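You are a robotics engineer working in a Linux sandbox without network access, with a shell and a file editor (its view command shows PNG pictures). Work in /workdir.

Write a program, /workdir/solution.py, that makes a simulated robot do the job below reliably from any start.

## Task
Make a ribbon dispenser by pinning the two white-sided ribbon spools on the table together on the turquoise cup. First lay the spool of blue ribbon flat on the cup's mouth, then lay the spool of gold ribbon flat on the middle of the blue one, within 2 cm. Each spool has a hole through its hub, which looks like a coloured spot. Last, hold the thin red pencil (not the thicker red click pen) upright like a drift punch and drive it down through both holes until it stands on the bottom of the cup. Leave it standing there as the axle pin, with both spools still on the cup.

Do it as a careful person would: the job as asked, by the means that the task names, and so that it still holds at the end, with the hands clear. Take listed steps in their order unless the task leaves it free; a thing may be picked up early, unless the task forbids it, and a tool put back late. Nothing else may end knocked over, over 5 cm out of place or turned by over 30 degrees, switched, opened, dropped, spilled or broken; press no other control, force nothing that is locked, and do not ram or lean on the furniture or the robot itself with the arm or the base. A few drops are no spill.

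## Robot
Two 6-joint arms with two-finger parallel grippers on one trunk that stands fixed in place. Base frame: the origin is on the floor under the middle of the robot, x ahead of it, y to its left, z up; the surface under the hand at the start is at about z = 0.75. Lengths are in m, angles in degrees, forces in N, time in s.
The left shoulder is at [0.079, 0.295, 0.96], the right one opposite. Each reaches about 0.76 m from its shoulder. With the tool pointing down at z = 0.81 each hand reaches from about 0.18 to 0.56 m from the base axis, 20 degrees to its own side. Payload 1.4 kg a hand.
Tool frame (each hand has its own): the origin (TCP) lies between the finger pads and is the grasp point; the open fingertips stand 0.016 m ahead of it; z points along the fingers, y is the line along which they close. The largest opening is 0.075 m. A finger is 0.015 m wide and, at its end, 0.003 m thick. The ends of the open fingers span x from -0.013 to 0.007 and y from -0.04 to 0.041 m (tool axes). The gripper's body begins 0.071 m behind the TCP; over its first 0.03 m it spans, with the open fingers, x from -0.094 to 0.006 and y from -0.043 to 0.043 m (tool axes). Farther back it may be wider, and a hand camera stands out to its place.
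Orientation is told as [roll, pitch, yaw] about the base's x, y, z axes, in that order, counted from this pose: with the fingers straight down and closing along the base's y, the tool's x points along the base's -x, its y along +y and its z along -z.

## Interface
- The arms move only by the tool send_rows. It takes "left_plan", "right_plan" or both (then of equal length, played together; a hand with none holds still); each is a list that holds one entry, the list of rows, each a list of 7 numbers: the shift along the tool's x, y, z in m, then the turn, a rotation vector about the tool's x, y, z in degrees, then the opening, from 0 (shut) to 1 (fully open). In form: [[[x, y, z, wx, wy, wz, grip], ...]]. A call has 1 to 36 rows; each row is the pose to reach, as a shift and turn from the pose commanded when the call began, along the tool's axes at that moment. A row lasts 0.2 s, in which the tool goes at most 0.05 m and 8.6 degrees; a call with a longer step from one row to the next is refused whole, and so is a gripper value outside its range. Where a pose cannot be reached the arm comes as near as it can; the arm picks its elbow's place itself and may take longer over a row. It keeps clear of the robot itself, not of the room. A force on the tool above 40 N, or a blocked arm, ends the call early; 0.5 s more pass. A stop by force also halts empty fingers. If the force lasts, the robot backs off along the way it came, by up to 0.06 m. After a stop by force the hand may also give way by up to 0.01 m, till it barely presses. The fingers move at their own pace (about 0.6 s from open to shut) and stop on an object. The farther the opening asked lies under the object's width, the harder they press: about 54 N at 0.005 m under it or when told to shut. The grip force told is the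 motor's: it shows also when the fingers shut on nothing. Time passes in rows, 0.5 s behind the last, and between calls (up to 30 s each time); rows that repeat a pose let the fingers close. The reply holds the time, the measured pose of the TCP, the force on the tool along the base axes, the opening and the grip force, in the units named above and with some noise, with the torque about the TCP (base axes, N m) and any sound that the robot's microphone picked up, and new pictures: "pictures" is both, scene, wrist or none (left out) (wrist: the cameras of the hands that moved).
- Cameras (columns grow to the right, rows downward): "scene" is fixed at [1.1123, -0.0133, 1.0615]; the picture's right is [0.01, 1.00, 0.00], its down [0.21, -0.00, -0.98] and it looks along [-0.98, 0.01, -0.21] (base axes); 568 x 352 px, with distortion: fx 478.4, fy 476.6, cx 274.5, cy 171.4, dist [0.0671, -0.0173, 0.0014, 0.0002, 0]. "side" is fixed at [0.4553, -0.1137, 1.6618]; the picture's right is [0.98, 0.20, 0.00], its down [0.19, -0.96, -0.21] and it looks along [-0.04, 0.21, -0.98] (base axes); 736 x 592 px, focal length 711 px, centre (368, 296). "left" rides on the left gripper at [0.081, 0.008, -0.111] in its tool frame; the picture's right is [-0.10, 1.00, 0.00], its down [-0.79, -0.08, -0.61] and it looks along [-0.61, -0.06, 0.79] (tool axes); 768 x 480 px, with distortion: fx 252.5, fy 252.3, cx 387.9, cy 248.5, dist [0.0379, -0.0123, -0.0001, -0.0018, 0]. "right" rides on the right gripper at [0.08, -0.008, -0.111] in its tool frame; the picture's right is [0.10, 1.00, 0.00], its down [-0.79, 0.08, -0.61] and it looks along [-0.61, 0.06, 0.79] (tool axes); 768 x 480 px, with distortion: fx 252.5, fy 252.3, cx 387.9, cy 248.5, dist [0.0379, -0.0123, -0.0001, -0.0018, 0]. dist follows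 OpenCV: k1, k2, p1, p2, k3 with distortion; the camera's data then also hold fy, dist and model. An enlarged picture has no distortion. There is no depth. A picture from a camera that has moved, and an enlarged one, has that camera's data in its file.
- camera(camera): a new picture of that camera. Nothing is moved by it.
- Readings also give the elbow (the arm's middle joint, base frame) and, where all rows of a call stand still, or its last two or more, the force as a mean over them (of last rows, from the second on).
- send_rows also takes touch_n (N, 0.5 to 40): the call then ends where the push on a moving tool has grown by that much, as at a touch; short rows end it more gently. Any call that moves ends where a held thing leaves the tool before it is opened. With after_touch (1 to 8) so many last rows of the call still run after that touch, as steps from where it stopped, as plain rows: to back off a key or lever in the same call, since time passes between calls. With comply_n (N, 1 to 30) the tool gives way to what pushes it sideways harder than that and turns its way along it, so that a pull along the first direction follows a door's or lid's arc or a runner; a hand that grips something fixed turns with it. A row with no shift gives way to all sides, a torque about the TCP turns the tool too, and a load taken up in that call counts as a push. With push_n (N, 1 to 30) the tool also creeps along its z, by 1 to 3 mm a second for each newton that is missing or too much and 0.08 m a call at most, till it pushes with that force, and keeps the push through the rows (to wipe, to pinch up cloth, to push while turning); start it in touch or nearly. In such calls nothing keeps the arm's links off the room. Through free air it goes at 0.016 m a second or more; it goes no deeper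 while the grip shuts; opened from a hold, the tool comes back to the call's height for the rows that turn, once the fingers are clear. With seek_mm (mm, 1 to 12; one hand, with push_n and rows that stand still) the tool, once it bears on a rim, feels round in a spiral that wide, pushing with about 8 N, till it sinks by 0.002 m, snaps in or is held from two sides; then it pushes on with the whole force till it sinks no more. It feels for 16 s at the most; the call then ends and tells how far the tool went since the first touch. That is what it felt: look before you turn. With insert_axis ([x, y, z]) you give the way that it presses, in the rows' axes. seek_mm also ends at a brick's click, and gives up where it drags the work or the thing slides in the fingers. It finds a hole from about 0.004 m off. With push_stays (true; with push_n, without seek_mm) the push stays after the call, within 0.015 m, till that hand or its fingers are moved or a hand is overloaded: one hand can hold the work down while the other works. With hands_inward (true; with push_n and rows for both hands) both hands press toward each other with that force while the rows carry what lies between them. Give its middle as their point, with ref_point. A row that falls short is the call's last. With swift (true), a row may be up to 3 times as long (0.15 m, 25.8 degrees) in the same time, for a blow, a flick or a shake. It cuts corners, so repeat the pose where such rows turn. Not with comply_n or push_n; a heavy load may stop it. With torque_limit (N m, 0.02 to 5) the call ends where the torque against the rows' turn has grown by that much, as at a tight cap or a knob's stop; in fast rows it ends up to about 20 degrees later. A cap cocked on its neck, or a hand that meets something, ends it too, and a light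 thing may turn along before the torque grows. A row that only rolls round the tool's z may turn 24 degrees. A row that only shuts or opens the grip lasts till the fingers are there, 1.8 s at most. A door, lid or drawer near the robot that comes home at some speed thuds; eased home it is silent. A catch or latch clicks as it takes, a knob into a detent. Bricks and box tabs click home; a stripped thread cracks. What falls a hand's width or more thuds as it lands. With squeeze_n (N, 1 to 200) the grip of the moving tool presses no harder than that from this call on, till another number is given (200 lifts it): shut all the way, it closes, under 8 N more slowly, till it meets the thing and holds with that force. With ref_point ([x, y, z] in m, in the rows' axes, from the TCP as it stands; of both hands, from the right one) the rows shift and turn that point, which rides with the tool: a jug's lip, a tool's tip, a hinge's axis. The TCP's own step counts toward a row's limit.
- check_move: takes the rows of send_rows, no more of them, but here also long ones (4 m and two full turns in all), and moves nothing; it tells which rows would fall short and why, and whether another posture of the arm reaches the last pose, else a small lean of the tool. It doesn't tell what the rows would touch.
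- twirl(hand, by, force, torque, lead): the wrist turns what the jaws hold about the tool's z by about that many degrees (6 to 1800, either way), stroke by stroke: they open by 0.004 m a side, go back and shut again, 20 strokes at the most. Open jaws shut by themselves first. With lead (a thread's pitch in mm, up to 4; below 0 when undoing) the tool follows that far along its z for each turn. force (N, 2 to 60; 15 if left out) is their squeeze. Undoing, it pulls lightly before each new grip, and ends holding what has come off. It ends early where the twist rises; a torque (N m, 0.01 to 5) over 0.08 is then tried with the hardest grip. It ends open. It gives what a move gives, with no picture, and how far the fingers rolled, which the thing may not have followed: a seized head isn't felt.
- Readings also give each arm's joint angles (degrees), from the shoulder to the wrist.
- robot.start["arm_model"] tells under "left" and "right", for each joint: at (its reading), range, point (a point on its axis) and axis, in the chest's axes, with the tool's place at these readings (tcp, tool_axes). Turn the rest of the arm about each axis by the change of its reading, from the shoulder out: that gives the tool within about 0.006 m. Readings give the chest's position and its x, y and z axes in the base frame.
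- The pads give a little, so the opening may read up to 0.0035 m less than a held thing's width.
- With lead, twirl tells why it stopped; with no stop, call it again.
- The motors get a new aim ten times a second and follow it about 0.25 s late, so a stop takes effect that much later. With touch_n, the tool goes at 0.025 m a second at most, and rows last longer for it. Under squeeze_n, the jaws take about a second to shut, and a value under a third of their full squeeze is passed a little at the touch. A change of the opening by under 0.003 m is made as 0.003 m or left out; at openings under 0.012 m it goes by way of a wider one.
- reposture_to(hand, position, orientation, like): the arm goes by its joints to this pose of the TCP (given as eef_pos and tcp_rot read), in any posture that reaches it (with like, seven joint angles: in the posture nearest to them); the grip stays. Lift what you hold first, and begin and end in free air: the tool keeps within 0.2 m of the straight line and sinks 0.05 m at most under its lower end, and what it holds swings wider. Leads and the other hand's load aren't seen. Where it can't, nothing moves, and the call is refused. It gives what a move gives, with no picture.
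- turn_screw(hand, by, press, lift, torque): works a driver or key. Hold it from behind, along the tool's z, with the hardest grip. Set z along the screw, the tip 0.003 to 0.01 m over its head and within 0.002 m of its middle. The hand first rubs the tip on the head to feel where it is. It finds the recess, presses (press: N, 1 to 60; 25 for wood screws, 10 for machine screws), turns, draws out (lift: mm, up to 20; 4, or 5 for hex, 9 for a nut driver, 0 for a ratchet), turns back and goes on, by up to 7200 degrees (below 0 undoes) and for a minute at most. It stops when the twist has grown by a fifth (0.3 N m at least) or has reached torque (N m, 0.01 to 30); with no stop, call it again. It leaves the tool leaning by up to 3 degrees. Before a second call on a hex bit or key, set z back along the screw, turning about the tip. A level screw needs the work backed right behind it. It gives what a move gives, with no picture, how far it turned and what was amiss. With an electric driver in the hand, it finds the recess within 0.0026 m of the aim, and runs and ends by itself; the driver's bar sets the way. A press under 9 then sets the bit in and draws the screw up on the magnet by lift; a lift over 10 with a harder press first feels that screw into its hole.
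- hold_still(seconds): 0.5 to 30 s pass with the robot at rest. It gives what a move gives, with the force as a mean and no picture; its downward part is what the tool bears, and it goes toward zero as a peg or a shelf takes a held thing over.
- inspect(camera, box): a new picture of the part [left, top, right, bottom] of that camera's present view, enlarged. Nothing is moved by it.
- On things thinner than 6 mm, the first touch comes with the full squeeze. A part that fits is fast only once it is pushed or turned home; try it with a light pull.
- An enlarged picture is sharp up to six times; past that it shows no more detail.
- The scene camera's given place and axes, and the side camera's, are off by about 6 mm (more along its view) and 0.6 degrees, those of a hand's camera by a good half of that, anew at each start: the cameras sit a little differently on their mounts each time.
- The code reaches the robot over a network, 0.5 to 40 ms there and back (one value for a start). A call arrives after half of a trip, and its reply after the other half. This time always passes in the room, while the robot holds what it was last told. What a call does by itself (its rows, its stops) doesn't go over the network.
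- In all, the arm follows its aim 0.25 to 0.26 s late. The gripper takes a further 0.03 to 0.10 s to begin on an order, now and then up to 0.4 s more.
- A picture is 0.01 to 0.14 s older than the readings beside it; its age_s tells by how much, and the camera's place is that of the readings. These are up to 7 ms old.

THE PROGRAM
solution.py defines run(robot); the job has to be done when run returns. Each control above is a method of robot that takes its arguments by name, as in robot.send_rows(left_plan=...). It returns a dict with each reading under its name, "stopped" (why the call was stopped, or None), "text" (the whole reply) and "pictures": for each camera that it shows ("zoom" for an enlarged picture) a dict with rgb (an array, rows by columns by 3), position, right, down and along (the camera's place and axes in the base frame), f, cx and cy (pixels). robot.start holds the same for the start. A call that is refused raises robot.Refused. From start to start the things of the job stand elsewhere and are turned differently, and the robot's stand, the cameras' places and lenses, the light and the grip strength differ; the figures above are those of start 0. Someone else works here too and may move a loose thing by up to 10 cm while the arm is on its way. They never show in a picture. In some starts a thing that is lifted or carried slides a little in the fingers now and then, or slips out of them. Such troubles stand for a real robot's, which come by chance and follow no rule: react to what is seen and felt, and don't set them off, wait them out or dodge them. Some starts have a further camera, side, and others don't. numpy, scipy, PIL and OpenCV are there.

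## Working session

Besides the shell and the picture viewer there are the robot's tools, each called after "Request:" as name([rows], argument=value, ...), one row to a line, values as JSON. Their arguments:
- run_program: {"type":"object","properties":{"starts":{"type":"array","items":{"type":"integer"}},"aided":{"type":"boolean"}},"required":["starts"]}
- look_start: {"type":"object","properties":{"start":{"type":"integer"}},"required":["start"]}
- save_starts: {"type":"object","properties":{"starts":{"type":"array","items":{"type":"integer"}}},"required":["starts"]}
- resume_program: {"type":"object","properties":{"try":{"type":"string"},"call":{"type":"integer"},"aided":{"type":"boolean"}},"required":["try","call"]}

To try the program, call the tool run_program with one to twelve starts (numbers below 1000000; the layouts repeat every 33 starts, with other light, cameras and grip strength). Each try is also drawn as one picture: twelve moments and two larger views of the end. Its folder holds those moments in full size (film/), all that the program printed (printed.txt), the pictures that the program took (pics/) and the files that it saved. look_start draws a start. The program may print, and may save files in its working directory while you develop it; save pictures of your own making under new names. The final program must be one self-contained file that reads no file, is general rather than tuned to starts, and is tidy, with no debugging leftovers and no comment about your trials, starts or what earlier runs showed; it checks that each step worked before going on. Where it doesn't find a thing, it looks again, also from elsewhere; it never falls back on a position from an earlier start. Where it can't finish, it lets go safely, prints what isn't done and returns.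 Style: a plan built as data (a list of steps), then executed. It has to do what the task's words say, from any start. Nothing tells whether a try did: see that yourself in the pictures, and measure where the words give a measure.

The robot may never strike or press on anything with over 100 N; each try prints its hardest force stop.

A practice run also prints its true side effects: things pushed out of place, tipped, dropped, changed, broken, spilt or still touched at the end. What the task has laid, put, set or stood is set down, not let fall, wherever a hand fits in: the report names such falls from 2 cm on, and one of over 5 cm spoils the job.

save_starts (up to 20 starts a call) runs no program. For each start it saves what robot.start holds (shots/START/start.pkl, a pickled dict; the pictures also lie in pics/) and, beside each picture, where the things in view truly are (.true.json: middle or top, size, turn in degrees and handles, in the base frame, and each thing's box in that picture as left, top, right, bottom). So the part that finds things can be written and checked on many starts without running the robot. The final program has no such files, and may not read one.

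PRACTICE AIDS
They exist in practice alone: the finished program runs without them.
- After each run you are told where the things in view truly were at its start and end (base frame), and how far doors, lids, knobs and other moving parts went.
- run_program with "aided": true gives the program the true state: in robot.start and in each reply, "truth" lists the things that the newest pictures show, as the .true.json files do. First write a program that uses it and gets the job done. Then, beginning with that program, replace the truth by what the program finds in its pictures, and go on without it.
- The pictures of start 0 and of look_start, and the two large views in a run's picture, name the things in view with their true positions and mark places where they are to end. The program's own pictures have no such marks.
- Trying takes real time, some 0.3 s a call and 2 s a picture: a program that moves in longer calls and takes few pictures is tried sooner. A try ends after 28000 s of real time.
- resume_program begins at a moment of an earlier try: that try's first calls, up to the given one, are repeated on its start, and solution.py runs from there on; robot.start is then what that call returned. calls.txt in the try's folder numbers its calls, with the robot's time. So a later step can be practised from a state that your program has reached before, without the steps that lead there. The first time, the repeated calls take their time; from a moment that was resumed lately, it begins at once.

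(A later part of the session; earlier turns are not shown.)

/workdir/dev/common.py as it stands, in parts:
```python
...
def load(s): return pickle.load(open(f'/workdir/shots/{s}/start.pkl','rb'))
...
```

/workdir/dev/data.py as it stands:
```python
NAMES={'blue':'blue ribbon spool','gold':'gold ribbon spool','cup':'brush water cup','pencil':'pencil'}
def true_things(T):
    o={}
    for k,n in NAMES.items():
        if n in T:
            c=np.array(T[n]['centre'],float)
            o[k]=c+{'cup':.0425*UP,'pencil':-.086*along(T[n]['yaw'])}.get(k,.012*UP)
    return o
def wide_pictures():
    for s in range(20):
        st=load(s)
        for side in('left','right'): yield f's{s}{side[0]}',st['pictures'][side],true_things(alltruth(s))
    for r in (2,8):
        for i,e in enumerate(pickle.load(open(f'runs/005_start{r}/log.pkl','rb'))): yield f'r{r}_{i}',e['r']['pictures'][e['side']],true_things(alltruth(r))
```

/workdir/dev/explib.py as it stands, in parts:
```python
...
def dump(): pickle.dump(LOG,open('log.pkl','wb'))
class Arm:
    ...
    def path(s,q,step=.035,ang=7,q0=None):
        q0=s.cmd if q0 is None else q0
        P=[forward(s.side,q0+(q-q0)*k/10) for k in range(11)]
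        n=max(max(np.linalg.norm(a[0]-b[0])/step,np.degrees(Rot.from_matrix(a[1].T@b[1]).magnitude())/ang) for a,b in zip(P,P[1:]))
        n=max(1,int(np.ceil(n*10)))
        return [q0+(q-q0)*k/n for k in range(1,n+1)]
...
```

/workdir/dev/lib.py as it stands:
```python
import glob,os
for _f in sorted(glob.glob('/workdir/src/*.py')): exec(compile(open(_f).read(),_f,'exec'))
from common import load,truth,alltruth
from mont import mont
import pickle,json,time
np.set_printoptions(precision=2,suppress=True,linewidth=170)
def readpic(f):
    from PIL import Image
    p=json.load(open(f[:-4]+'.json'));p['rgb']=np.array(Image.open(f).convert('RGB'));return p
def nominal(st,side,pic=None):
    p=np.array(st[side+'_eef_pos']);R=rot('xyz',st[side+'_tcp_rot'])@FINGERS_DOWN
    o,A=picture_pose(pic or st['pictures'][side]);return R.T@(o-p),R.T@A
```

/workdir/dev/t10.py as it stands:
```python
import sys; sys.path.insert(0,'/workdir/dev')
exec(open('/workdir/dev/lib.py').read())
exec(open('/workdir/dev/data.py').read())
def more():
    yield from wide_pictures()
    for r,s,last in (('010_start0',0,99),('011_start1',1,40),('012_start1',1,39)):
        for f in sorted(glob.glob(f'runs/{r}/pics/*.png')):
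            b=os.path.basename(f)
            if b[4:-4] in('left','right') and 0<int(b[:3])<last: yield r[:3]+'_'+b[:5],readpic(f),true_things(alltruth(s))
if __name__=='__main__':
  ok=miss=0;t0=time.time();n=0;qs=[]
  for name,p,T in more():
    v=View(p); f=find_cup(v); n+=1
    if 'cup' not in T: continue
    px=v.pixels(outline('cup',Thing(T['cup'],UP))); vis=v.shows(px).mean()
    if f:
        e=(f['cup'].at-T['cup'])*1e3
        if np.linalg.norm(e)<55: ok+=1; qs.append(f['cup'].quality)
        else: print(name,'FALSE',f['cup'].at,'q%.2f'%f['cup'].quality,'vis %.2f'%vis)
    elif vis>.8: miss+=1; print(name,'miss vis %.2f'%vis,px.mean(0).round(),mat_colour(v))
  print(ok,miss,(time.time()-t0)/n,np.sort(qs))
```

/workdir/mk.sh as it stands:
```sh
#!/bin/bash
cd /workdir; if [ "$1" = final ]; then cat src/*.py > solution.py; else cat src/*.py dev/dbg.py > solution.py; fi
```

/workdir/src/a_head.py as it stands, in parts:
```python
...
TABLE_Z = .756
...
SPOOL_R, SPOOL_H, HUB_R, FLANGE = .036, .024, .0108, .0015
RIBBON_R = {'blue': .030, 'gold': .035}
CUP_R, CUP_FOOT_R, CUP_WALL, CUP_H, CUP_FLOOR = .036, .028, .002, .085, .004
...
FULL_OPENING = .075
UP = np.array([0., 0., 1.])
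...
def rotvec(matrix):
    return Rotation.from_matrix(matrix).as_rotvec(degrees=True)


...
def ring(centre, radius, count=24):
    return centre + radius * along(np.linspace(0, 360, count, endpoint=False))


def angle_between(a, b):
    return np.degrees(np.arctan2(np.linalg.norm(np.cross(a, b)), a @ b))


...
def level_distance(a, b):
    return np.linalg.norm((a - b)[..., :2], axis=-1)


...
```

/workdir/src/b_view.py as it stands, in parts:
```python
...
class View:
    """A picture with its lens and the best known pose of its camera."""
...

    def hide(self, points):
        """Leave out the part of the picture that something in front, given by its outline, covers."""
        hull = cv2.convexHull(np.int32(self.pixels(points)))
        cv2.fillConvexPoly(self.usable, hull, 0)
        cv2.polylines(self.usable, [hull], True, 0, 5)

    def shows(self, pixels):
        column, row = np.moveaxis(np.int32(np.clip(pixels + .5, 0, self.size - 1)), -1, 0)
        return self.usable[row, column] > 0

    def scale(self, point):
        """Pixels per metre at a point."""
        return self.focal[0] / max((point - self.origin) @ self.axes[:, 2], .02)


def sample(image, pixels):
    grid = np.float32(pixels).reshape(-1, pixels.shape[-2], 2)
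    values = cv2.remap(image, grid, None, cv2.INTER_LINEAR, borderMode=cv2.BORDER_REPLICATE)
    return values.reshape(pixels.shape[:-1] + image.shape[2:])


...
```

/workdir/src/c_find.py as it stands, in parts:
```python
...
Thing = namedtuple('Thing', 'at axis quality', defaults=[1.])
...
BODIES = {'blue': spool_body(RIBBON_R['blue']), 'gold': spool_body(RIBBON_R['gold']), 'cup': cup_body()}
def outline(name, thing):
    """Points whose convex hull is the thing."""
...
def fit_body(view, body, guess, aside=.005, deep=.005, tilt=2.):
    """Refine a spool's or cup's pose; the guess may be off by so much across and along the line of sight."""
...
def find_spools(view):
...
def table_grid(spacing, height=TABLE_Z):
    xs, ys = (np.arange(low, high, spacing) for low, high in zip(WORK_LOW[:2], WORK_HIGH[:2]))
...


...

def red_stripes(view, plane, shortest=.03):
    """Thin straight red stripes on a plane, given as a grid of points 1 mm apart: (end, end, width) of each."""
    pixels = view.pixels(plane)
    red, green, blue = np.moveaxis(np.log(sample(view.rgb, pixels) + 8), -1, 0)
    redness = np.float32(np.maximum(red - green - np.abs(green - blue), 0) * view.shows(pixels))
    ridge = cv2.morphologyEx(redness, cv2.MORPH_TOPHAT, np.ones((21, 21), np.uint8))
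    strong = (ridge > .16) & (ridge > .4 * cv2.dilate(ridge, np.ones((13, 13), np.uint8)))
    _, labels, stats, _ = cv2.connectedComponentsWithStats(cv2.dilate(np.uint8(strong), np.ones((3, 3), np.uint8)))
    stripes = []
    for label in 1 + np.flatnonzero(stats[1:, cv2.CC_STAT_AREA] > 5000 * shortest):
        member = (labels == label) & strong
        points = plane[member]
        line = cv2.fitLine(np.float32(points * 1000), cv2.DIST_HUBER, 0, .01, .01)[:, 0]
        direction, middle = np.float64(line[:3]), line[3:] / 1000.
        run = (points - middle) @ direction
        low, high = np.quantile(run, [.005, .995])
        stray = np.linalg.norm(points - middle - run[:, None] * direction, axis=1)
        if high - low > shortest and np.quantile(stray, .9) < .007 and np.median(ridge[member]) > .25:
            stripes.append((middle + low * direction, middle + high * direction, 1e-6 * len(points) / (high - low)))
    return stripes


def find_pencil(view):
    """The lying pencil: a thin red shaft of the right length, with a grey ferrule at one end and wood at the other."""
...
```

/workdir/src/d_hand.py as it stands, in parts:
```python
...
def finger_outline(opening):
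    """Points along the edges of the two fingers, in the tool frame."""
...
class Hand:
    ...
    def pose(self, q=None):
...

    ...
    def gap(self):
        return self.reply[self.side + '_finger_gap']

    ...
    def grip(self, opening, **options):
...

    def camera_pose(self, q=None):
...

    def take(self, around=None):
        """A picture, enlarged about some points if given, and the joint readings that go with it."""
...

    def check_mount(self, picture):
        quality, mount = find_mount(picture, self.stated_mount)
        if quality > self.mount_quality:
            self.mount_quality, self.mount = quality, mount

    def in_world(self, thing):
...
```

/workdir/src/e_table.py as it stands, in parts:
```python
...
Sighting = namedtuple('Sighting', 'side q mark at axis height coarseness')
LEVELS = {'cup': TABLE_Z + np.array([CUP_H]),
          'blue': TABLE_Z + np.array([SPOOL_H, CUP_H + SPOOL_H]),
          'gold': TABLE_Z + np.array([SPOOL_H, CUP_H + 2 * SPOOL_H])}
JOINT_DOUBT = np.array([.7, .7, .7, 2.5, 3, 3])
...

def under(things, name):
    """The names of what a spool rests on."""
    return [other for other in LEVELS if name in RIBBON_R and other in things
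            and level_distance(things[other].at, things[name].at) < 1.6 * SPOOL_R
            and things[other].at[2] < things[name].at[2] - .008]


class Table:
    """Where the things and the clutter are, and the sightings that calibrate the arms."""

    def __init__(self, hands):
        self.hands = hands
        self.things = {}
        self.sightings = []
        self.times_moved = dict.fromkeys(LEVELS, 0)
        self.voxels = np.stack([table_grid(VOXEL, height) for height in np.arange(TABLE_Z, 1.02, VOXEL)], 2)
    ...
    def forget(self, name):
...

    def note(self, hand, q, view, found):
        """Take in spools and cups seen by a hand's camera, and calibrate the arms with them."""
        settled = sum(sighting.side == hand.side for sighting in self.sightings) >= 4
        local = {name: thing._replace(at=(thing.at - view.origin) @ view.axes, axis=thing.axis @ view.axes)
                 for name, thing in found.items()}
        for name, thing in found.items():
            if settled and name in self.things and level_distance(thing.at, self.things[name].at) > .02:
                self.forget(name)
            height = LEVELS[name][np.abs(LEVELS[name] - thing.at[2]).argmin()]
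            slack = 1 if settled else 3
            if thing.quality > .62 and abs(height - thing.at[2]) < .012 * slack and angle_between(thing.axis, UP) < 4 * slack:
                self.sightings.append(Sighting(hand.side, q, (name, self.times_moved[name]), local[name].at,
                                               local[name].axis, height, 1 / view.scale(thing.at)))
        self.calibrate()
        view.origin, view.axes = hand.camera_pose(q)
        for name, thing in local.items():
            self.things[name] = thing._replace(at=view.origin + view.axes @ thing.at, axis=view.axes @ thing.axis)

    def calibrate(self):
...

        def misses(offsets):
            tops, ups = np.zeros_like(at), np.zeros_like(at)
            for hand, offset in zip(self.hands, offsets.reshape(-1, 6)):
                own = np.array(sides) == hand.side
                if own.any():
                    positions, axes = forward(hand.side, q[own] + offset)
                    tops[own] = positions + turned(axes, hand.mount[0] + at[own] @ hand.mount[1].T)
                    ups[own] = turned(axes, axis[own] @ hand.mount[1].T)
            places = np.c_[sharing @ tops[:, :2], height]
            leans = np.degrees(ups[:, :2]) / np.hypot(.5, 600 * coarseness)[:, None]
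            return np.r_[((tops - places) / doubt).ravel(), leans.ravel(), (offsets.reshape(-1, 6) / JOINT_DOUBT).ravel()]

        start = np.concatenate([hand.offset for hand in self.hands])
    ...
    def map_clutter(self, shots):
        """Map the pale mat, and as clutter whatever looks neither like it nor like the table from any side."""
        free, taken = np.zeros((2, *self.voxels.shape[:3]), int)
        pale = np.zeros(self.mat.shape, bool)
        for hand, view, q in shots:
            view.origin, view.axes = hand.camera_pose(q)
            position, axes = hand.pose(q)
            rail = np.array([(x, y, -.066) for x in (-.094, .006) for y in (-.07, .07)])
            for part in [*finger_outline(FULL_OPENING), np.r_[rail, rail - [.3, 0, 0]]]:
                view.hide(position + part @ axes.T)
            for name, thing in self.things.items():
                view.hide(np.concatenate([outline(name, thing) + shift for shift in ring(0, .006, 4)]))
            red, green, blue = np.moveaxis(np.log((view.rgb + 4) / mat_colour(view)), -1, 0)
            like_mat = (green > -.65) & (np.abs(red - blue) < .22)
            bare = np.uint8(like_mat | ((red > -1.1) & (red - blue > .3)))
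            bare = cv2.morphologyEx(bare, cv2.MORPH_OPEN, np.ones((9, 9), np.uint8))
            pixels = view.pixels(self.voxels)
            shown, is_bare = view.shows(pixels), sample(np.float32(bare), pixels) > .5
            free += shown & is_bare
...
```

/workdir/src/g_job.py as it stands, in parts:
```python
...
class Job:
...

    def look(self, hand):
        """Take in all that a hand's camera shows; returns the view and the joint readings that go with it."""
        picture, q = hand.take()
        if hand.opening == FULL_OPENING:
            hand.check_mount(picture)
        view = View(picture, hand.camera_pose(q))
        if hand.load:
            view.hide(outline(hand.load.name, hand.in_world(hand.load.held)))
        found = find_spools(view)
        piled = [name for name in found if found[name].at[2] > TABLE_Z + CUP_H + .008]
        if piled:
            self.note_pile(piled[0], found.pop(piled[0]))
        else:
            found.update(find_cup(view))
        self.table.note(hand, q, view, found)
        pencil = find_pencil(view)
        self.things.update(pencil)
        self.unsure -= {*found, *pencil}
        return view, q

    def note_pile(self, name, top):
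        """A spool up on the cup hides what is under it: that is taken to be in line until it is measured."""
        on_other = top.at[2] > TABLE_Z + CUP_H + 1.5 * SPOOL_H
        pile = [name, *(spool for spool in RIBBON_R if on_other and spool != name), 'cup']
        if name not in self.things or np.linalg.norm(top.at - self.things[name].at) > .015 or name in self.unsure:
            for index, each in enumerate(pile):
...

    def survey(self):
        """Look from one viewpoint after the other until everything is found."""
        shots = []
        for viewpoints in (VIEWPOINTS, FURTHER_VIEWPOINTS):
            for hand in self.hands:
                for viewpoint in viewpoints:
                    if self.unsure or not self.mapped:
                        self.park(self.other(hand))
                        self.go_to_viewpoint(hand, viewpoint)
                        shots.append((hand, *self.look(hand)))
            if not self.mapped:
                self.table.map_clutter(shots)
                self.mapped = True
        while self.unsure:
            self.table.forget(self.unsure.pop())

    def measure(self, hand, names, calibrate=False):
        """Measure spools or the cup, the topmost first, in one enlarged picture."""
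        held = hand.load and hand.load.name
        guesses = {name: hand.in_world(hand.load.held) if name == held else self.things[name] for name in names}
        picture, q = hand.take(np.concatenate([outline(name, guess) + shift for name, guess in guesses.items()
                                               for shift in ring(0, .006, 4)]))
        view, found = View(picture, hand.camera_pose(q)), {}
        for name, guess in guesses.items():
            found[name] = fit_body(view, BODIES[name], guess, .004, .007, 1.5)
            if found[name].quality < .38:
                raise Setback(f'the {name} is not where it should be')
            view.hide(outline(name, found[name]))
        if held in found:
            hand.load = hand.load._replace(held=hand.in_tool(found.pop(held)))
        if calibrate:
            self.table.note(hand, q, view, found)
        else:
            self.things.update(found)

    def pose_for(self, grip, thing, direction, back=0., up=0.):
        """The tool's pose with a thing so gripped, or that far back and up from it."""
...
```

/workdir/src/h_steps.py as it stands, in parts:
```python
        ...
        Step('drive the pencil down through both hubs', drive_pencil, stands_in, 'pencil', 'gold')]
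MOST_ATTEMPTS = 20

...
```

```bash
cd /workdir; cat > dev/t11.py <<'E'
import sys; sys.path.insert(0,'/workdir/dev')
__name__='x';exec(open('/workdir/dev/t10.py').read())
st0=load(0)
def hidden(p,side):
    v=View(p); m=nominal(st0,side)
    axes=v.axes@m[1].T; pos=v.origin-axes@m[0]
    rail = np.array([(x, y, -.066) for x in (-.094, .006) for y in (-.07, .07)])
    for part in [*finger_outline(FULL_OPENING), np.r_[rail, rail - [.3, 0, 0]]]: v.hide(pos + part @ axes.T)
    return v
def mat_colour(view):
    pixels = view.pixels(table_grid(.01).reshape(-1, 3))
    colours = sample(view.rgb, pixels[view.shows(pixels)]) + 4 if view.shows(pixels).any() else np.full((1, 3), 128.)
    pale=colours[colours.min(1)>=min(np.quantile(colours.min(1),.8),200)*.8]
    unclipped=pale[pale.max(1)<=max(245,np.quantile(pale.max(1),.2))]
    return np.median(unclipped,0)
rows=[]
for name,p,T in more():
    if 'cup' not in T: continue
    side='left' if (np.array(p['position'])[1]>0 and name[0]=='r') or name[-1]=='l' else 'right'
    v=hidden(p,side)
    red, green, blue = np.moveaxis(np.log((v.rgb + 4) / mat_colour(v)), -1, 0)
    turquoise = np.float32((green - red > np.where(green < -.5, .03, .1)) & (np.abs(blue - green + .05) < .25))
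    spots = table_grid(.008).reshape(-1, 3)
    pixels = v.pixels(spots + CUP_H / 2 * UP)
    spots = spots[v.shows(pixels) & (sample(turquoise, pixels) > .5)]
    if not len(spots): continue
    def covering(levels, margin):
        points = [ring(share * CUP_H * UP, CUP_FOOT_R + share * (CUP_R - CUP_FOOT_R) + margin, 12) for share in levels]
        return sample(turquoise, v.pixels(spots[:, None] + np.concatenate(points))).mean(1)
    score = covering([.1, .4, .7, .95], -.004) - .5 * covering([-.15, .5, 1.15], .025)
    for _ in range(3):
        b=score.argmax()
        if score[b]<.15: break
        cup=fit_body(v,BODIES['cup'],Thing(spots[b]+CUP_H*UP,UP),.005,.012,2.5)
        m=np.zeros_like(v.usable); cv2.fillConvexPoly(m,cv2.convexHull(np.int32(v.pixels(outline('cup',cup)))),1); m=cv2.erode(m,np.ones((5,5),np.uint8))>0
        vis=(v.usable[m]>0).mean() if m.any() else 0; m&=v.usable>0
        if m.sum()>20:
            tex=np.abs(green-cv2.blur(green,(7,7)))[m]
            rows.append((np.linalg.norm(cup.at-T['cup'])<.055,name,score[b],cup.quality,vis,turquoise[m].mean(),np.median((green-red)[m]),np.median((blue-green)[m]),np.median(green[m]),np.quantile(tex,.7),(cup.at[2]-.841)*1e3,angle_between(cup.axis,UP)))
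        score[np.linalg.norm(spots - spots[b], axis=1) < .06] = 0
pickle.dump(rows,open('/tmp/rows.pkl','wb'))
print('       score q vis turq g-r b-g g tex dz tilt')
for t in (True,False):
    A=np.array([r[2:] for r in rows if r[0]==t and (r[3]>.45)]); print(t,len(A)); print(np.quantile(A,[0,.05,.25,.5,.75,.95,1],axis=0).round(3))
for r in rows:
    if (r[0] and r[3]<.62) or (not r[0] and r[3]>.54): print(r[0],r[1],np.array(r[2:]).round(3))
E
python dev/t11.py
```

```text
       score q vis turq g-r b-g g tex dz tilt
True 86
[[  0.51   0.48   0.31   0.84   0.12  -0.07  -1.06   0.01 -17.02   0.25]
 [  0.72   0.74   0.66   0.92   0.14  -0.05  -0.93   0.01 -13.7    0.97]
 [  0.82   0.77   0.97   0.96   0.2    0.    -0.79   0.02  -6.87   2.21]
 [  0.86   0.79   1.     0.99   0.27   0.03  -0.62   0.02  -1.54   3.41]
 [  0.88   0.81   1.     1.     0.3    0.07  -0.31   0.03   6.41   4.23]
 [  0.89   0.84   1.     1.     0.34   0.08  -0.04   0.04  12.82   4.63]
 [  0.9    0.88   1.     1.     0.36   0.09  -0.01   0.05  25.37   5.54]]
False 55
[[  0.24   0.45   0.52   0.22   0.03   0.01  -1.82   0.01 -26.74   0.49]
 [  0.41   0.45   0.73   0.35   0.05   0.03  -1.4    0.01 -14.29   1.32]
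 [  0.58   0.47   0.96   0.71   0.08   0.04  -1.13   0.06  -2.76   3.36]
 [  0.64   0.49   1.     0.76   0.09   0.07  -0.98   0.09   2.99   5.31]
 [  0.69   0.53   1.     0.84   0.12   0.08  -0.89   0.12   7.52   6.84]
 [  0.76   0.6    1.     0.92   0.15   0.17  -0.73   0.14  16.08   9.36]
 [  0.81   0.78   1.     0.93   0.19   0.23   0.24   0.15  20.43  11.95]]
True r2_0 [ 0.34  0.23  1.    0.54  0.27  0.06 -0.11  0.03 -6.67  0.83]
True r2_1 [ 0.38  0.22  1.    0.57  0.32  0.06 -0.15  0.02 -3.21  3.12]
True r2_2 [ 0.55  0.29  0.99  0.5   0.12  0.03 -0.29  0.03  7.49  3.3 ]
True r2_3 [ 0.46  0.24  1.    0.43  0.01  0.   -0.35  0.02  9.93  6.46]
False r2_5 [ 0.24  0.55  0.96  0.22  0.08  0.18 -1.23  0.09  3.32  4.9 ]
False r2_6 [ 0.44  0.59  0.52  0.29  0.08  0.2  -0.87  0.06 20.43 11.95]
True r2_8 [ 0.45  0.27  1.    0.5   0.11  0.03 -0.34  0.03  5.31  2.69]
True r2_9 [ 0.35  0.32  0.85  0.61  0.35  0.08 -0.32  0.03  9.56  8.75]
True r2_11 [ 0.39  0.3   1.    0.5   0.11  0.03 -0.11  0.03  1.41  2.81]
True r2_16 [ 0.38  0.22  1.    0.5   0.08 -0.   -0.27  0.01 15.09  0.4 ]
True r2_18 [ 0.34  0.24  0.75  0.47 -0.01 -0.02 -0.37  0.02 22.63  3.71]
True r2_19 [ 0.33  0.19  1.    0.44 -0.03 -0.02 -0.2   0.01  5.22  2.85]
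False r2_21 [ 0.62  0.78  0.64  0.77  0.06  0.08 -0.93  0.08  0.58  5.45]
False r8_15 [ 0.72  0.59  1.    0.74  0.09  0.09 -1.04  0.09  5.99  4.79]
False r8_16 [ 0.64  0.57  1.    0.72  0.12  0.06 -1.37  0.13 -4.33  0.49]
False r8_18 [ 0.69  0.57  1.    0.76  0.08  0.08 -0.99  0.09 -7.84  5.31]
False r8_18 [ 0.57  0.61  1.    0.77  0.09  0.07 -0.91  0.09 -3.8   4.89]
False r8_19 [ 0.63  0.56  1.    0.73  0.09  0.1  -0.94  0.12 -0.67  6.41]
False r8_20 [ 0.68  0.55  1.    0.73  0.08  0.08 -1.03  0.12 -0.44  5.64]
False r8_20 [ 0.61  0.6   0.98  0.76  0.09  0.09 -0.95  0.1   4.51  6.1 ]
True r8_21 [  0.72   0.48   0.95   1.     0.3    0.03  -1.06   0.02 -17.02   1.37]
False r8_22 [ 0.54  0.59  0.72  0.78  0.1   0.05 -1.38  0.1   6.45  3.56]
False r8_23 [ 0.76  0.55  1.    0.77  0.09  0.08 -1.    0.13  7.56  4.63]
False 010_004_r [ 0.69  0.56  1.    0.88  0.1   0.08 -0.74  0.07 -2.39  4.28]
False 010_009_r [  0.63   0.63   1.     0.88   0.09   0.07  -0.86   0.07 -26.74   6.16]
True 010_018_l [ 0.49  0.29  1.    0.66  0.32  0.08 -0.09  0.02 14.88  3.53]
```

```bash
cd /workdir; python - <<'E'
def sub(f,a,b,new):
    s=open(f).read(); i=s.index(a); j=s.index(b,i) if b else len(s); open(f,'w').write(s[:i]+new+s[j:])
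def rep(f,a,b):
    s=open(f).read(); assert a in s,a; open(f,'w').write(s.replace(a,b))
sub('src/c_find.py','def mat_colour','def red_stripes','''def mat_colour(view):
    """The colour of the pale mat that the things stand on."""
    pixels = view.pixels(table_grid(.01).reshape(-1, 3))
    colours = sample(view.rgb, pixels[view.shows(pixels)]) + 4 if view.shows(pixels).any() else np.full((1, 3), 128.)
    pale = colours[colours.min(1) >= .8 * min(np.quantile(colours.min(1), .8), 200)]
    return np.median(pale[pale.max(1) <= max(245, np.quantile(pale.max(1), .2))], 0)


def find_cup(view):
    """The cup: a plain turquoise body, fitted from where its shape best covers that colour."""
    red, green, blue = np.moveaxis(np.log((view.rgb + 4) / mat_colour(view)), -1, 0)
    turquoise = np.float32((green - red > np.where(green < -.5, .03, .1)) & (np.abs(blue - green + .05) < .25))
    pattern = np.abs(green - cv2.blur(green, (7, 7)))
    spots = table_grid(.008).reshape(-1, 3)
    pixels = view.pixels(spots + CUP_H / 2 * UP)
    spots = spots[view.shows(pixels) & (sample(turquoise, pixels) > .5)]
    if not len(spots):
        return {}

    def covering(levels, margin):
        points = [ring(share * CUP_H * UP, CUP_FOOT_R + share * (CUP_R - CUP_FOOT_R) + margin, 12) for share in levels]
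        return sample(turquoise, view.pixels(spots[:, None] + np.concatenate(points))).mean(1)

    score = covering([.1, .4, .7, .95], -.004) - .5 * covering([-.15, .5, 1.15], .025)
    for _ in range(3):
        best = score.argmax()
        if score[best] < .35:
            break
        score[np.linalg.norm(spots - spots[best], axis=1) < .06] = 0
        cup = fit_body(view, BODIES['cup'], Thing(spots[best] + CUP_H * UP, UP), .005, .012, 2.5)
        inside = cv2.erode(view.covered_by(outline('cup', cup)) & view.usable, np.ones((5, 5), np.uint8)) > 0
        if (cup.quality > .58 and view.shows(view.pixels(outline('cup', cup))).mean() > .5 and inside.any()
                and np.quantile(pattern[inside], .7) < .055 and np.median((green - red)[inside]) > .11):
            return {'cup': cup}
    return {}


''')
sub('src/b_view.py','    def hide','    def shows','''    def covered_by(self, points):
        return cv2.fillConvexPoly(np.zeros_like(self.usable), cv2.convexHull(np.int32(self.pixels(points))), 1)

    def hide(self, points):
        """Leave out the part of the picture that something in front, given by its outline, covers."""
        self.usable[cv2.dilate(self.covered_by(points), np.ones((5, 5), np.uint8)) > 0] = 0

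''')
rep('src/d_hand.py','''    def check_mount(self''','''    def wide_view(self):
        """The camera's whole view less the gripper and its load, and the joint readings that go with it."""
        picture, q = self.take()
        if self.opening == FULL_OPENING:
            self.check_mount(picture)
        view, (position, axes) = View(picture, self.camera_pose(q)), self.pose(q)
        rail = np.array([(x, y, -.066) for x in (-.4, .006) for y in (-.07, .07)])
        for part in [*finger_outline(self.gap()), rail]:
            view.hide(position + part @ axes.T)
        if self.load:
            view.hide(outline(self.load.name, self.in_world(self.load.held)))
        return view, q

    def check_mount(self''')
rep('src/e_table.py','''            position, axes = hand.pose(q)
            rail = np.array([(x, y, -.066) for x in (-.094, .006) for y in (-.07, .07)])
            for part in [*finger_outline(FULL_OPENING), np.r_[rail, rail - [.3, 0, 0]]]:
                view.hide(position + part @ axes.T)
''','')
sub('src/e_table.py','def under(','class Table','''def piled_with(things, name):
    """The names of the others in the same pile as a spool or the cup."""
    return [other for other in LEVELS if other != name and other in things and name in things and name in LEVELS
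            and level_distance(things[other].at, things[name].at) < 1.6 * SPOOL_R
            and abs(things[other].at[2] - things[name].at[2]) > .008]


def under(things, name):
    return [other for other in piled_with(things, name) if things[other].at[2] < things[name].at[2]]


''')
sub('src/e_table.py','    def note(','        def misses','''    def update(self, found):
        """Take in where things were seen; the unseen rest of a pile goes along with what is still on or under it."""
        for name, thing in found.items():
            for other in set(piled_with(self.things, name)) - set(found):
                shift = thing.at - self.things[name].at
                if abs(shift[2]) < .02:
                    self.things[other] = self.things[other]._replace(at=self.things[other].at + shift)
            self.things[name] = thing

    def note(self, hand, q, view, found):
        """Take in spools and cups seen by a hand's camera, and calibrate the arms with them."""
        slack = 1 if sum(sighting.side == hand.side for sighting in self.sightings) >= 4 else 3
        local = {name: thing._replace(at=(thing.at - view.origin) @ view.axes, axis=thing.axis @ view.axes)
                 for name, thing in found.items()}
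        for name, thing in found.items():
            if name in self.things and level_distance(thing.at, self.things[name].at) > .02 * slack:
                for moved in [name, *piled_with(self.things, name)]:
                    self.times_moved[moved] += 1
            height = LEVELS[name][np.abs(LEVELS[name] - thing.at[2]).argmin()]
            in_order = abs(height - thing.at[2]) < .012 * slack and angle_between(thing.axis, UP) < 4 * slack
            if in_order and thing.quality > .62:
                self.sightings.append(Sighting(hand.side, q, (name, self.times_moved[name]), local[name].at,
                                               local[name].axis, height, 1 / view.scale(thing.at)))
        self.calibrate()
        view.origin, view.axes = hand.camera_pose(q)
        self.update({name: thing._replace(at=view.origin + view.axes @ thing.at, axis=view.axes @ thing.axis)
                     for name, thing in local.items()})

    def calibrate(self):
        """Find the joint offsets with which all sightings stand upright, at their height and in one place.

        The offsets change with the posture, so the sightings from near an arm's latest one count most.
        """
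        if not self.sightings:
            return
        sides, q, marks, at, axis, height, coarseness = zip(*self.sightings)
        latest = dict(zip(sides, q))
        away = np.linalg.norm(np.subtract(q, [latest[side] for side in sides]), axis=1)
        q, at, axis, height, coarseness = map(np.array, (q, at, axis, height, coarseness))
        same = np.array([[a == b for a in marks] for b in marks])
        doubt = np.linalg.norm([np.full(len(q), .001), 2.5 * coarseness, .00006 * away], axis=0)[:, None]
        sharing = same / doubt.T ** 2
        sharing /= sharing.sum(1, keepdims=True)

''')
rep('src/e_table.py','''            leans = np.degrees(ups[:, :2]) / np.hypot(.5, 600 * coarseness)[:, None]
            return np.r_[((tops - places) / doubt).ravel(), leans.ravel(), (offsets.reshape(-1, 6) / JOINT_DOUBT).ravel()]
''','''            return np.r_[((tops - places) / doubt).ravel(), (np.degrees(ups[:, :2]) / (300 * doubt)).ravel(),
                         (offsets.reshape(-1, 6) / JOINT_DOUBT).ravel()]
''')
sub('src/g_job.py','    def look(self','    def survey','''    def look(self, hand):
        """Take in all that a hand's camera shows; returns the view and the joint readings that go with it."""
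        view, q = hand.wide_view()
        found = find_spools(view)
        top = next((name for name in found if found[name].at[2] > TABLE_Z + CUP_H + .008), None)
        if top is None:
            found.update(find_cup(view))
        elif top in self.unsure or top not in self.things or abs(found[top].at[2] - self.things[top].at[2]) > .02:
            self.assume_pile(top, found[top])
        self.table.note(hand, q, view, found)
        pencil = find_pencil(view)
        self.things.update(pencil)
        self.unsure -= {*found, *pencil}
        return view, q

    def assume_pile(self, name, top):
        """A spool up on the cup hides what is under it: that is taken to be in line until it is measured."""
        on_other = top.at[2] > TABLE_Z + CUP_H + 1.5 * SPOOL_H
        pile = [name, *(spool for spool in RIBBON_R if on_other and spool != name), 'cup']
        for index, each in enumerate(pile):
            self.table.forget(each)
            self.things[each] = Thing(top.at - index * SPOOL_H * UP, UP, 0)
        self.unsure -= set(pile)

''')
rep('src/g_job.py','''        else:
            self.things.update(found)
''','''        else:
            self.table.update(found)
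''')
rep('src/h_steps.py','MOST_ATTEMPTS = 20','MOST_ATTEMPTS = 7')
E
cat > dev/dbg.py <<'E'


# ======== development logging (not part of the final program)
import pickle as _pk, os as _os
np.set_printoptions(precision=1,suppress=True,linewidth=170)
_F=open('trace.txt','w');_J=[];_T={};_LOG=[];_N=[0]
_NAMES={'blue ribbon spool':'blue','gold ribbon spool':'gold','brush water cup':'cup','pencil':'pencil'}
def _p(*a):
    print('%6.1f'%max(h.reply['time_s'] for h in _J[0].hands),'#%d'%_N[0],*a,file=_F,flush=True)
def _i(v): return str(np.round(np.array(v)*1e3).astype(int).tolist()).replace(' ','')
def _t(t): return f"{t.at*1e3} tilt {np.degrees(t.axis[:2])} q{t.quality:.2f}"
def _tr(*names): return ' '.join(f"TRUE {n} {_i(_T[n]['centre'])} y{_T[n]['yaw']:.0f} t{_T[n].get('tilt')}" for n in names if n in _T)
class _Rob:
    def __init__(s,r): s.r=r; s.Refused=r.Refused; s.start=r.start; s.see(r.start)
    def see(s,rep):
        tr=rep.get('truth') or []
        if isinstance(tr,dict): tr=tr.get('things',tr)
        for x in tr:
            if isinstance(x,dict) and x.get('name') in _NAMES:
                k=_NAMES[x['name']]
                if k in _T and _J and not any(h.load and h.load.name==k for h in _J[0].hands) and np.linalg.norm(np.subtract(x['centre'],_T[k]['centre']))>.004: _p('!! MOVED',k,_i(_T[k]['centre']),_i(x['centre']))
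                _T[k]=x
    def __getattr__(s,n):
        def f(**k):
            _N[0]+=1; rep=getattr(s.r,n)(**k); s.see(rep)
            if rep.get('stopped') and _J: _p('STOP',rep['stopped'])
            return rep
        return f
_run=run
def run(robot):
    try: _run(_Rob(robot))
    finally: _pk.dump(_LOG,open('log.pkl','wb'))
def _wrap(owner,name,after):
    get,put=(owner.__getitem__,owner.__setitem__) if isinstance(owner,dict) else (lambda n:getattr(owner,n),lambda n,v:setattr(owner,n,v))
    try: f=get(name)
    except (KeyError,AttributeError): return
    def g(*a,**k):
        try: r=f(*a,**k)
        except Exception as e:
            if _J: _p(name,'raised',repr(e)[:150])
            raise
        try: after(r,*a,**k)
        except Exception as e: print('dbg',name,repr(e),file=_F)
        return r
    put(name,g)
_wrap(Job,'__init__',lambda r,j,robot:_J.append(j))
_wrap(Job,'look',lambda r,j,h:_p('look',h.side,*[k+_i(v.at) for k,v in j.things.items()],'unsure' if j.unsure else '',*j.unsure,'off',h.offset))
_wrap(Job,'measure',lambda r,j,h,names,*x,**k:_p('measure',h.side,*[n+(' HELD '+_t(h.in_world(h.load.held))+f' tool {h.load.held.at*1e3} gap {h.gap()}' if h.load and h.load.name==n else ' '+_t(j.things[n])) for n in names],_tr(*names)))
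_wrap(Job,'close_on',lambda r,j,h,g:_p('closed',g.name,h.gap(),h.reply[h.side+'_grasp_force']))
_wrap(Job,'let_go',lambda r,j,h,*o,**k:_p('let go'))
_wrap(Hand,'nudge',lambda r,h,p,a:_p('  nudge',_i(p),'err',(h.pose()[0]-p)*1e3,'F',h.reply[h.side+'_force']))
_wrap(Hand,'settle',lambda r,h,p,a,*x,**k:_p('  settle',_i(p),'err',(h.pose()[0]-p)*1e3,'%.1f'%np.linalg.norm(rotvec(a.T@h.pose()[1]))))
_wrap(Hand,'take',lambda r,h,around=None:_LOG.append(dict(call=_N[0],side=h.side,q=r[1],offset=h.offset.copy(),mount=h.mount,zoom=around is not None,gap=h.gap(),truth=dict(_T),load=h.load and (h.load.name,tuple(h.load.held)),things={k:tuple(v) for k,v in (_J[0].things if _J else {}).items()},position=r[0]['position'])))
_wrap(globals(),'choose_move',lambda m,t,n,*a:_p('MOVE',n,'%.2f'%m.score,m.hand.side,'lean',m.grip.lean,'turn',m.grip.turn,'take %.0f'%m.take_direction,'spot',None if m.spot is None else _i(m.spot),'put',m.put_direction))
_wrap(globals(),'travel',lambda r,t,h,p,a,*x:_p('  travel',h.side,_i(p),'err',(h.pose()[0]-p)*1e3))
_wrap(globals(),'locate_shaft',lambda r,j,w,d,**k:_p('shaft',r[0]*1e3,r[1]*1e3,'dir',d,_tr('pencil','gold')))
_wrap(globals(),'refine_pencil',lambda r,v,p:_p('pencil',r and _t(r),_tr('pencil')))
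def _save(r,t,shots):
    _pk.dump(dict(shots=[(h.side,np.uint8(np.clip(v.rgb,0,255)),q) for h,v,q in shots],hands={h.side:(h.offset,h.mount) for h in t.hands},things={k:tuple(v) for k,v in t.things.items()},
      lens={h.side:{k:v for k,v in h.robot.start['pictures'][h.side].items() if k!='rgb'} for h in t.hands},clutter=t.to_clutter,mat=t.mat),open('survey.pkl','wb'))
_wrap(Table,'map_clutter',_save)
E
./mk.sh; python dev/t10.py | grep -v '^s[0-9]*[lr] miss'
```

```text
011_004_r miss vis 1.00 [463. 241.] [219.95 195.27 179.98]
011_013_l miss vis 1.00 [282. 254.] [210.95 185.8  168.87]
012_004_r miss vis 1.00 [462. 241.] [220.04 195.64 180.19]
80 27 0.13981249502726964 [0.58 0.61 0.63 0.64 0.66 0.67 0.68 0.69 0.7  0.72 0.72 0.72 0.72 0.73 0.73 0.73 0.74 0.74 0.74 0.74 0.74 0.75 0.75 0.76 0.76 0.76 0.76 0.77 0.77 0.77 0.77 0.77 0.77
 0.77 0.77 0.77 0.77 0.78 0.78 0.78 0.78 0.78 0.78 0.78 0.78 0.78 0.79 0.79 0.79 0.79 0.79 0.79 0.79 0.79 0.79 0.79 0.79 0.79 0.8  0.8  0.8  0.8  0.8  0.8  0.8  0.8
 0.8  0.8  0.8  0.8  0.8  0.81 0.81 0.81 0.82 0.82 0.83 0.83 0.84 0.85]
```

Request:
run_program(starts=[1], aided=true)

```text
start 1: the program ran to its end; ended at 230 s after 148 calls; force stops 0; side effects: none; picture: runs/013_start1/film.png
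truly, at the start (base frame, m): blue ribbon spool middle [0.317, 0.105, 0.768], turned 75.0 degrees; brush water cup middle [0.52, -0.04, 0.799], turned -58.0 degrees; gold ribbon spool middle [0.558, 0.143, 0.768], turned 7.0 degrees; pencil middle [0.451, -0.12, 0.76], turned -90.0 degrees; water cup top [0.52, -0.04, 0.76], turned -58.0 degrees; purple tasselled tag middle [0.41, 0.305, 0.832], turned -90.0 degrees; pocket album page middle [0.411, 0.3, 0.807], turned to 0.0 degrees (shut 0.0, open 120.0); blue album back cover middle [0.457, 0.268, 0.814], turned to 0.0 degrees (shut 0.0, open 120.0); winter mini album middle [0.416, 0.333, 0.821], turned -90.0 degrees; pale blue album page middle [0.444, 0.297, 0.813], turned to 0.0 degrees (shut 0.0, open 120.0); lilac vellum scrap middle [0.336, 0.293, 0.756], its own corners [[0.315, 0.313, 0.756], [0.329, 0.284, 0.756], [0.355, 0.267, 0.756], [0.344, 0.307, 0.756]], 100% lying open; teal album cover middle [0.38, 0.342, 0.818], turned to -0.0 degrees (shut 0.0, open 150.0); thick yarn strands middle [0.461, 0.345, 0.848], turned to -0.0 degrees (shut 0.0, open 170.0); silver yarn wrap middle [0.48, 0.339, 0.86], turned to 0.0 degrees (shut 0.0, open 170.0); long yarn tassel middle [0.481, 0.333, 0.83], turned to -0.0 degrees (shut 0.0, open 190.0); upper yarn knot middle [0.49, 0.356, 0.86], turned to 0.0 degrees (shut 0.0, open 190.0)
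truly, at the end (base frame, m): blue ribbon spool middle [0.518, -0.04, 0.853], turned 25.0 degrees; brush water cup middle [0.52, -0.04, 0.799], turned -58.0 degrees; gold ribbon spool middle [0.516, -0.04, 0.877], turned -13.0 degrees; pencil middle [0.518, -0.035, 0.846], turned -73.0 degrees; water cup top [0.52, -0.04, 0.76], turned -58.0 degrees; teal album cover middle [0.38, 0.342, 0.818], turned to -0.0 degrees (shut 0.0, open 150.0); thick yarn strands middle [0.461, 0.345, 0.848], turned to -0.0 degrees (shut 0.0, open 170.0); silver yarn wrap middle [0.48, 0.339, 0.86], turned to 0.0 degrees (shut 0.0, open 170.0); purple tasselled tag middle [0.41, 0.305, 0.832], turned -90.0 degrees; winter mini album middle [0.416, 0.333, 0.821], turned -90.0 degrees; upper yarn knot middle [0.49, 0.356, 0.86], turned to 0.0 degrees (shut 0.0, open 190.0); round album tag middle [0.406, 0.379, 0.802], turned to 0.0 degrees (shut 0.0, open 150.0); pocket album page middle [0.411, 0.3, 0.807], turned to 0.0 degrees (shut 0.0, open 120.0); long yarn tassel middle [0.481, 0.333, 0.83], turned to -0.0 degrees (shut 0.0, open 190.0); pale blue album page middle [0.444, 0.297, 0.813], turned to 0.0 degrees (shut 0.0, open 120.0); sheer ribbon end middle [0.509, 0.366, 0.835], its own corners [[0.508, 0.364, 0.856], [0.52, 0.371, 0.818], [0.509, 0.367, 0.815], [0.498, 0.362, 0.852]], 20% lying open
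truly, parts that move: pocket album page turns from 0 (shut) to 120 (open) degrees: 0 at the start, 0 to 0 on the way, 0 at the end; blue album back cover turns from 0 (shut) to 120 (open) degrees: 0 at the start, 0 to 0 on the way, 0 at the end; pale blue album page turns from 0 (shut) to 120 (open) degrees: 0 at the start, 0 to 0 on the way, 0 at the end; teal album cover turns from 0 (shut) to 150 (open) degrees: -0 at the start, -0 to -0 on the way, -0 at the end; thick yarn strands turns from 0 (shut) to 170 (open) degrees: -0 at the start, -0 to -0 on the way, -0 at the end; silver yarn wrap turns from 0 (shut) to 170 (open) degrees: 0 at the start, 0 to 0 on the way, 0 at the end; long yarn tassel turns from 0 (shut) to 190 (open) degrees: -0 at the start, -0 to -0 on the way, -0 at the end; upper yarn knot turns from 0 (shut) to 190 (open) degrees: 0 at the start, 0 to 0 on the way, 0 at the end
```

```bash
cd /workdir; awk '/MOVE pencil/{f=1} f' runs/013_start1/trace.txt | cut -c1-200
```

```text
  99.5 #64 MOVE pencil 1.03 right lean 30 turn 0 take 90 spot [410,30,760] put 60.0
 105.2 #65   travel left [330,360,1020] err [ 0.1 -0.6  2.3]
 109.7 #66   travel right [443,-217,903] err [ 2.3  0.  -0.5]
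 109.7 #67 look right pencil[443,-42,760] cup[515,-41,842] blue[515,-42,867] gold[513,-42,890]  off [-0.6  0.1  0.   3.2 -0.1  2.3]
 109.7 #67 pencil [440.2 -42.3 760.1] tilt [ -0.8 -57.3] q1.00 TRUE pencil [451,-120,760] y-90 t9
 113.3 #68   settle [439,-157,823] err [ 0.8 -0.4  1.5] 0.4
 113.3 #69 pencil [440.2 -36.3 760.1] tilt [ -0.5 -57.3] q1.00 TRUE pencil [451,-120,760] y-90 t9
 117.1 #72   settle [439,-151,791] err [-1.  -0.  -0.3] 0.2
 117.1 #73 pencil [440.1 -34.3 760.1] tilt [ -0.4 -57.3] q1.00 TRUE pencil [451,-120,760] y-90 t9
 119.6 #75   settle [439,-149,778] err [ 0.2 -0.9  0.5] 0.1
 120.7 #76   nudge [439,-149,773] err [ 0.3 -0.2  1.5] F [0.5, -0.3, 1.6]
 121.8 #77   nudge [439,-149,771] err [0.3 0.  3.3] F [0.3, -0.9, 4.1]
 124.5 #78 closed pencil 0.0062 39.3
 127.0 #79   settle [439,-151,823] err [-2.  -1.5 -2.5] 0.7
 129.5 #80   travel right [353,-70,808] err [1.8 1.1 1.7]
 132.3 #82   settle [353,-70,778] err [ 0.4 -0.7 -0.7] 0.1
 133.8 #83   nudge [353,-70,773] err [0.2 0.  2.6] F [-0.4, -1.1, 5.3]
 135.9 #84 let go
 138.0 #85   settle [353,-70,813] err [ 1.1 -0.  -0.5] 0.5
 138.0 #85 MOVE pencil 1.48 left lean 0 turn 0 take 60 spot None put -80.0
 141.8 #86   travel right [330,-360,1020] err [-0.6 -1.   1.6]
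 147.8 #87   travel left [369,-41,905] err [-0.8 -0.1 -0.5]
 147.8 #88 look left cup[515,-41,842] blue[515,-42,867] gold[513,-42,890] pencil[413,26,760]  off [-0.   0.5 -0.6  1.9 -0.1  0.8]
 147.8 #88 pencil [413.1  26.2 760. ] tilt [-29.  -49.4] q1.00 TRUE pencil [377,-45,760] y-119 t18
 151.6 #89   settle [402,7,822] err [ 0.7 -0.5  0. ] 0.2
 151.6 #90 pencil [413.5  29.4 760. ] tilt [-28.5 -49.7] q1.00 TRUE pencil [377,-45,760] y-119 t18
 152.9 #91   settle [403,10,790] err [-1.  -1.1  0.3] 0.2
 152.9 #92 pencil [413.6  29.4 760. ] tilt [-28.6 -49.7] q1.00 TRUE pencil [377,-45,760] y-119 t18
 156.7 #95   settle [403,10,777] err [ 0.4 -0.1  0.1] 0.2
 158.2 #96   nudge [403,10,772] err [ 2.  -0.6  2.9] F [-0.7, 0.5, 1.9]
 161.0 #97 closed pencil 0.0068 42.4
 163.5 #98   settle [403,10,822] err [ 0.1  0.5 -2.2] 0.3
 172.7 #100   travel left [511,-30,1075] err [ 0.3  0.2 -0.1]
 176.9 #101   travel right [496,-141,985] err [1.3 0.4 1.1]
 176.9 #102 look right cup[510,-39,840] blue[509,-41,864] gold[507,-40,888]  off [-0.7 -0.  -0.   3.3  0.2  2.3]
 176.9 #103 measure right gold [506.8 -42.7 889.1] tilt [ 0.2 -0.1] q0.69 blue [508.7 -43.8 865.4] tilt [-0.  -0.6] q0.72 cup [510.5 -43.4 840.3] tilt [0.3 0.1] q0.96 TRUE gold [516,-40,877] y-13 t0 T
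 176.9 #105 shaft [-3.4 -0.6 45.3] [ -1.2  -1.7 136.9] dir [np.float64(80.0), np.float64(-10.0)] TRUE pencil [514,-40,1007] y159 t89 TRUE gold [516,-40,877] y-13 t0
 181.4 #108   settle [512,-28,1081] err [ 0.3  0.3 -0.5] 0.2
 181.4 #110 shaft [ 2.3 -0.4 50.1] [  1.3  -0.3 137. ] dir [np.float64(80.0), np.float64(-10.0)] TRUE pencil [517,-39,1012] y-20 t91 TRUE gold [516,-40,877] y-13 t0
 183.3 #111   nudge [513,-28,1073] err [0.3 0.  1.5] F [0.7, -0.4, 1.3]
 184.7 #112   nudge [513,-28,1065] err [-0.1  0.   1.3] F [-0.4, 0.0, 1.3]
 186.0 #113   nudge [513,-28,1056] err [ 0.4 -0.3  1.4] F [0.3, -0.8, 2.1]
 186.0 #115 shaft [ 2.  -0.5 28.1] [  1.5  -0.5 137. ] dir [np.float64(80.0), np.float64(-10.0)] TRUE pencil [517,-39,990] y-35 t90 TRUE gold [516,-40,877] y-13 t0
 187.7 #116   nudge [513,-28,1044] err [0.1 0.2 0.5] F [0.7, -0.9, 3.1]
 189.2 #117   nudge [513,-28,1033] err [0.1 0.1 0.6] F [-0.5, 0.0, 2.7]
 190.7 #118   nudge [513,-28,1022] err [1.  0.1 1.4] F [-0.3, -0.7, 2.6]
 192.2 #119   nudge [513,-28,1011] err [ 1.1 -0.2  1. ] F [2.5, -1.4, 2.4]
 192.2 #121 shaft [ 2.1 -0.   0.9] [  1.7  -1.6 117. ] dir [np.float64(80.0), np.float64(-10.0)] TRUE pencil [518,-39,944] y-34 t90 TRUE gold [516,-40,877] y-13 t0
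 193.9 #122   nudge [513,-27,999] err [0.  0.5 1.5] F [1.3, -0.7, 1.9]
 195.4 #123   nudge [513,-27,988] err [ 1.3 -0.3  1.9] F [0.9, 0.2, 1.8]
 196.9 #124   nudge [513,-27,977] err [0.4 0.1 0.5] F [-0.3, -0.6, 2.3]
 198.4 #125   nudge [513,-27,966] err [ 0.7 -0.2  1.7] F [0.6, 0.2, 1.9]
 198.4 #127 shaft [ 3.3  1.4 -0. ] [ 2.4  0.1 72.9] dir [np.float64(80.0), np.float64(-10.0)] TRUE pencil [519,-38,900] y-65 t91 TRUE gold [516,-40,877] y-13 t0
 200.9 #129   settle [513,-28,965] err [0.6 0.3 0.2] 0.1
 200.9 #131 shaft [ 0.9 -0.8 -0.6] [ 1.1  0.7 70.8] dir [np.float64(80.0), np.float64(-10.0)] TRUE pencil [517,-40,898] y-92 t92 TRUE gold [516,-40,877] y-13 t0
 202.4 #132   nudge [513,-29,956] err [-0.5  0.1 -1.6] F [-5.9, 3.0, 2.3]
 203.9 #133   nudge [513,-29,947] err [1.3 0.9 0.9] F [0.7, 0.4, 2.0]
 205.2 #134   nudge [513,-29,938] err [-0.8  0.8 -0.3] F [0.1, -0.2, 1.9]
 206.8 #135   nudge [513,-29,929] err [0.6 1.1 0.4] F [-2.6, 0.8, 1.4]
 209.0 #137   settle [513,-29,922] err [ 0.2 -0.   1.3] 0.2
 210.5 #138   nudge [513,-29,917] err [-0.1  0.3 -1.2] F [-2.1, 0.8, -0.6]
 211.6 #139   nudge [513,-29,915] err [-0.2  0.4 -0.9] F [-0.6, 0.4, 1.9]
 212.7 #140   nudge [513,-29,913] err [-0.7 -0.6  0.8] F [-0.8, 0.4, 2.4]
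 213.8 #141   nudge [513,-29,911] err [0.3 0.7 2.2] F [-5.0, 2.1, 3.4]
 213.8 #142 !! MOVED pencil [519,-39,846] [518,-35,846]
 217.2 #142 let go
 220.5 #143   settle [501,40,923] err [-0.2 -0.1  2.5] 0.3
 220.5 #144 measure right gold [506.7 -43.2 889.2] tilt [ 0.2 -0.1] q0.71 blue [508.7 -44.2 865.3] tilt [ 0.  -0.4] q0.72 cup [510.6 -43.9 840.3] tilt [0.3 0.1] q0.96 TRUE gold [516,-40,877] y-13 t0 T
 220.5 #146 shaft [0.8 7.8 0.5] [ 0.9  9.  17.2] dir [np.float64(80.0), np.float64(-10.0)] TRUE pencil [518,-35,846] y-73 t94 TRUE gold [516,-40,877] y-13 t0
 224.6 #147   travel right [330,-360,1020] err [-1.3  0.4 -1.3]
 230.5 #148   travel left [330,360,1020] err [ 0.6 -0.6 -0.9]
```

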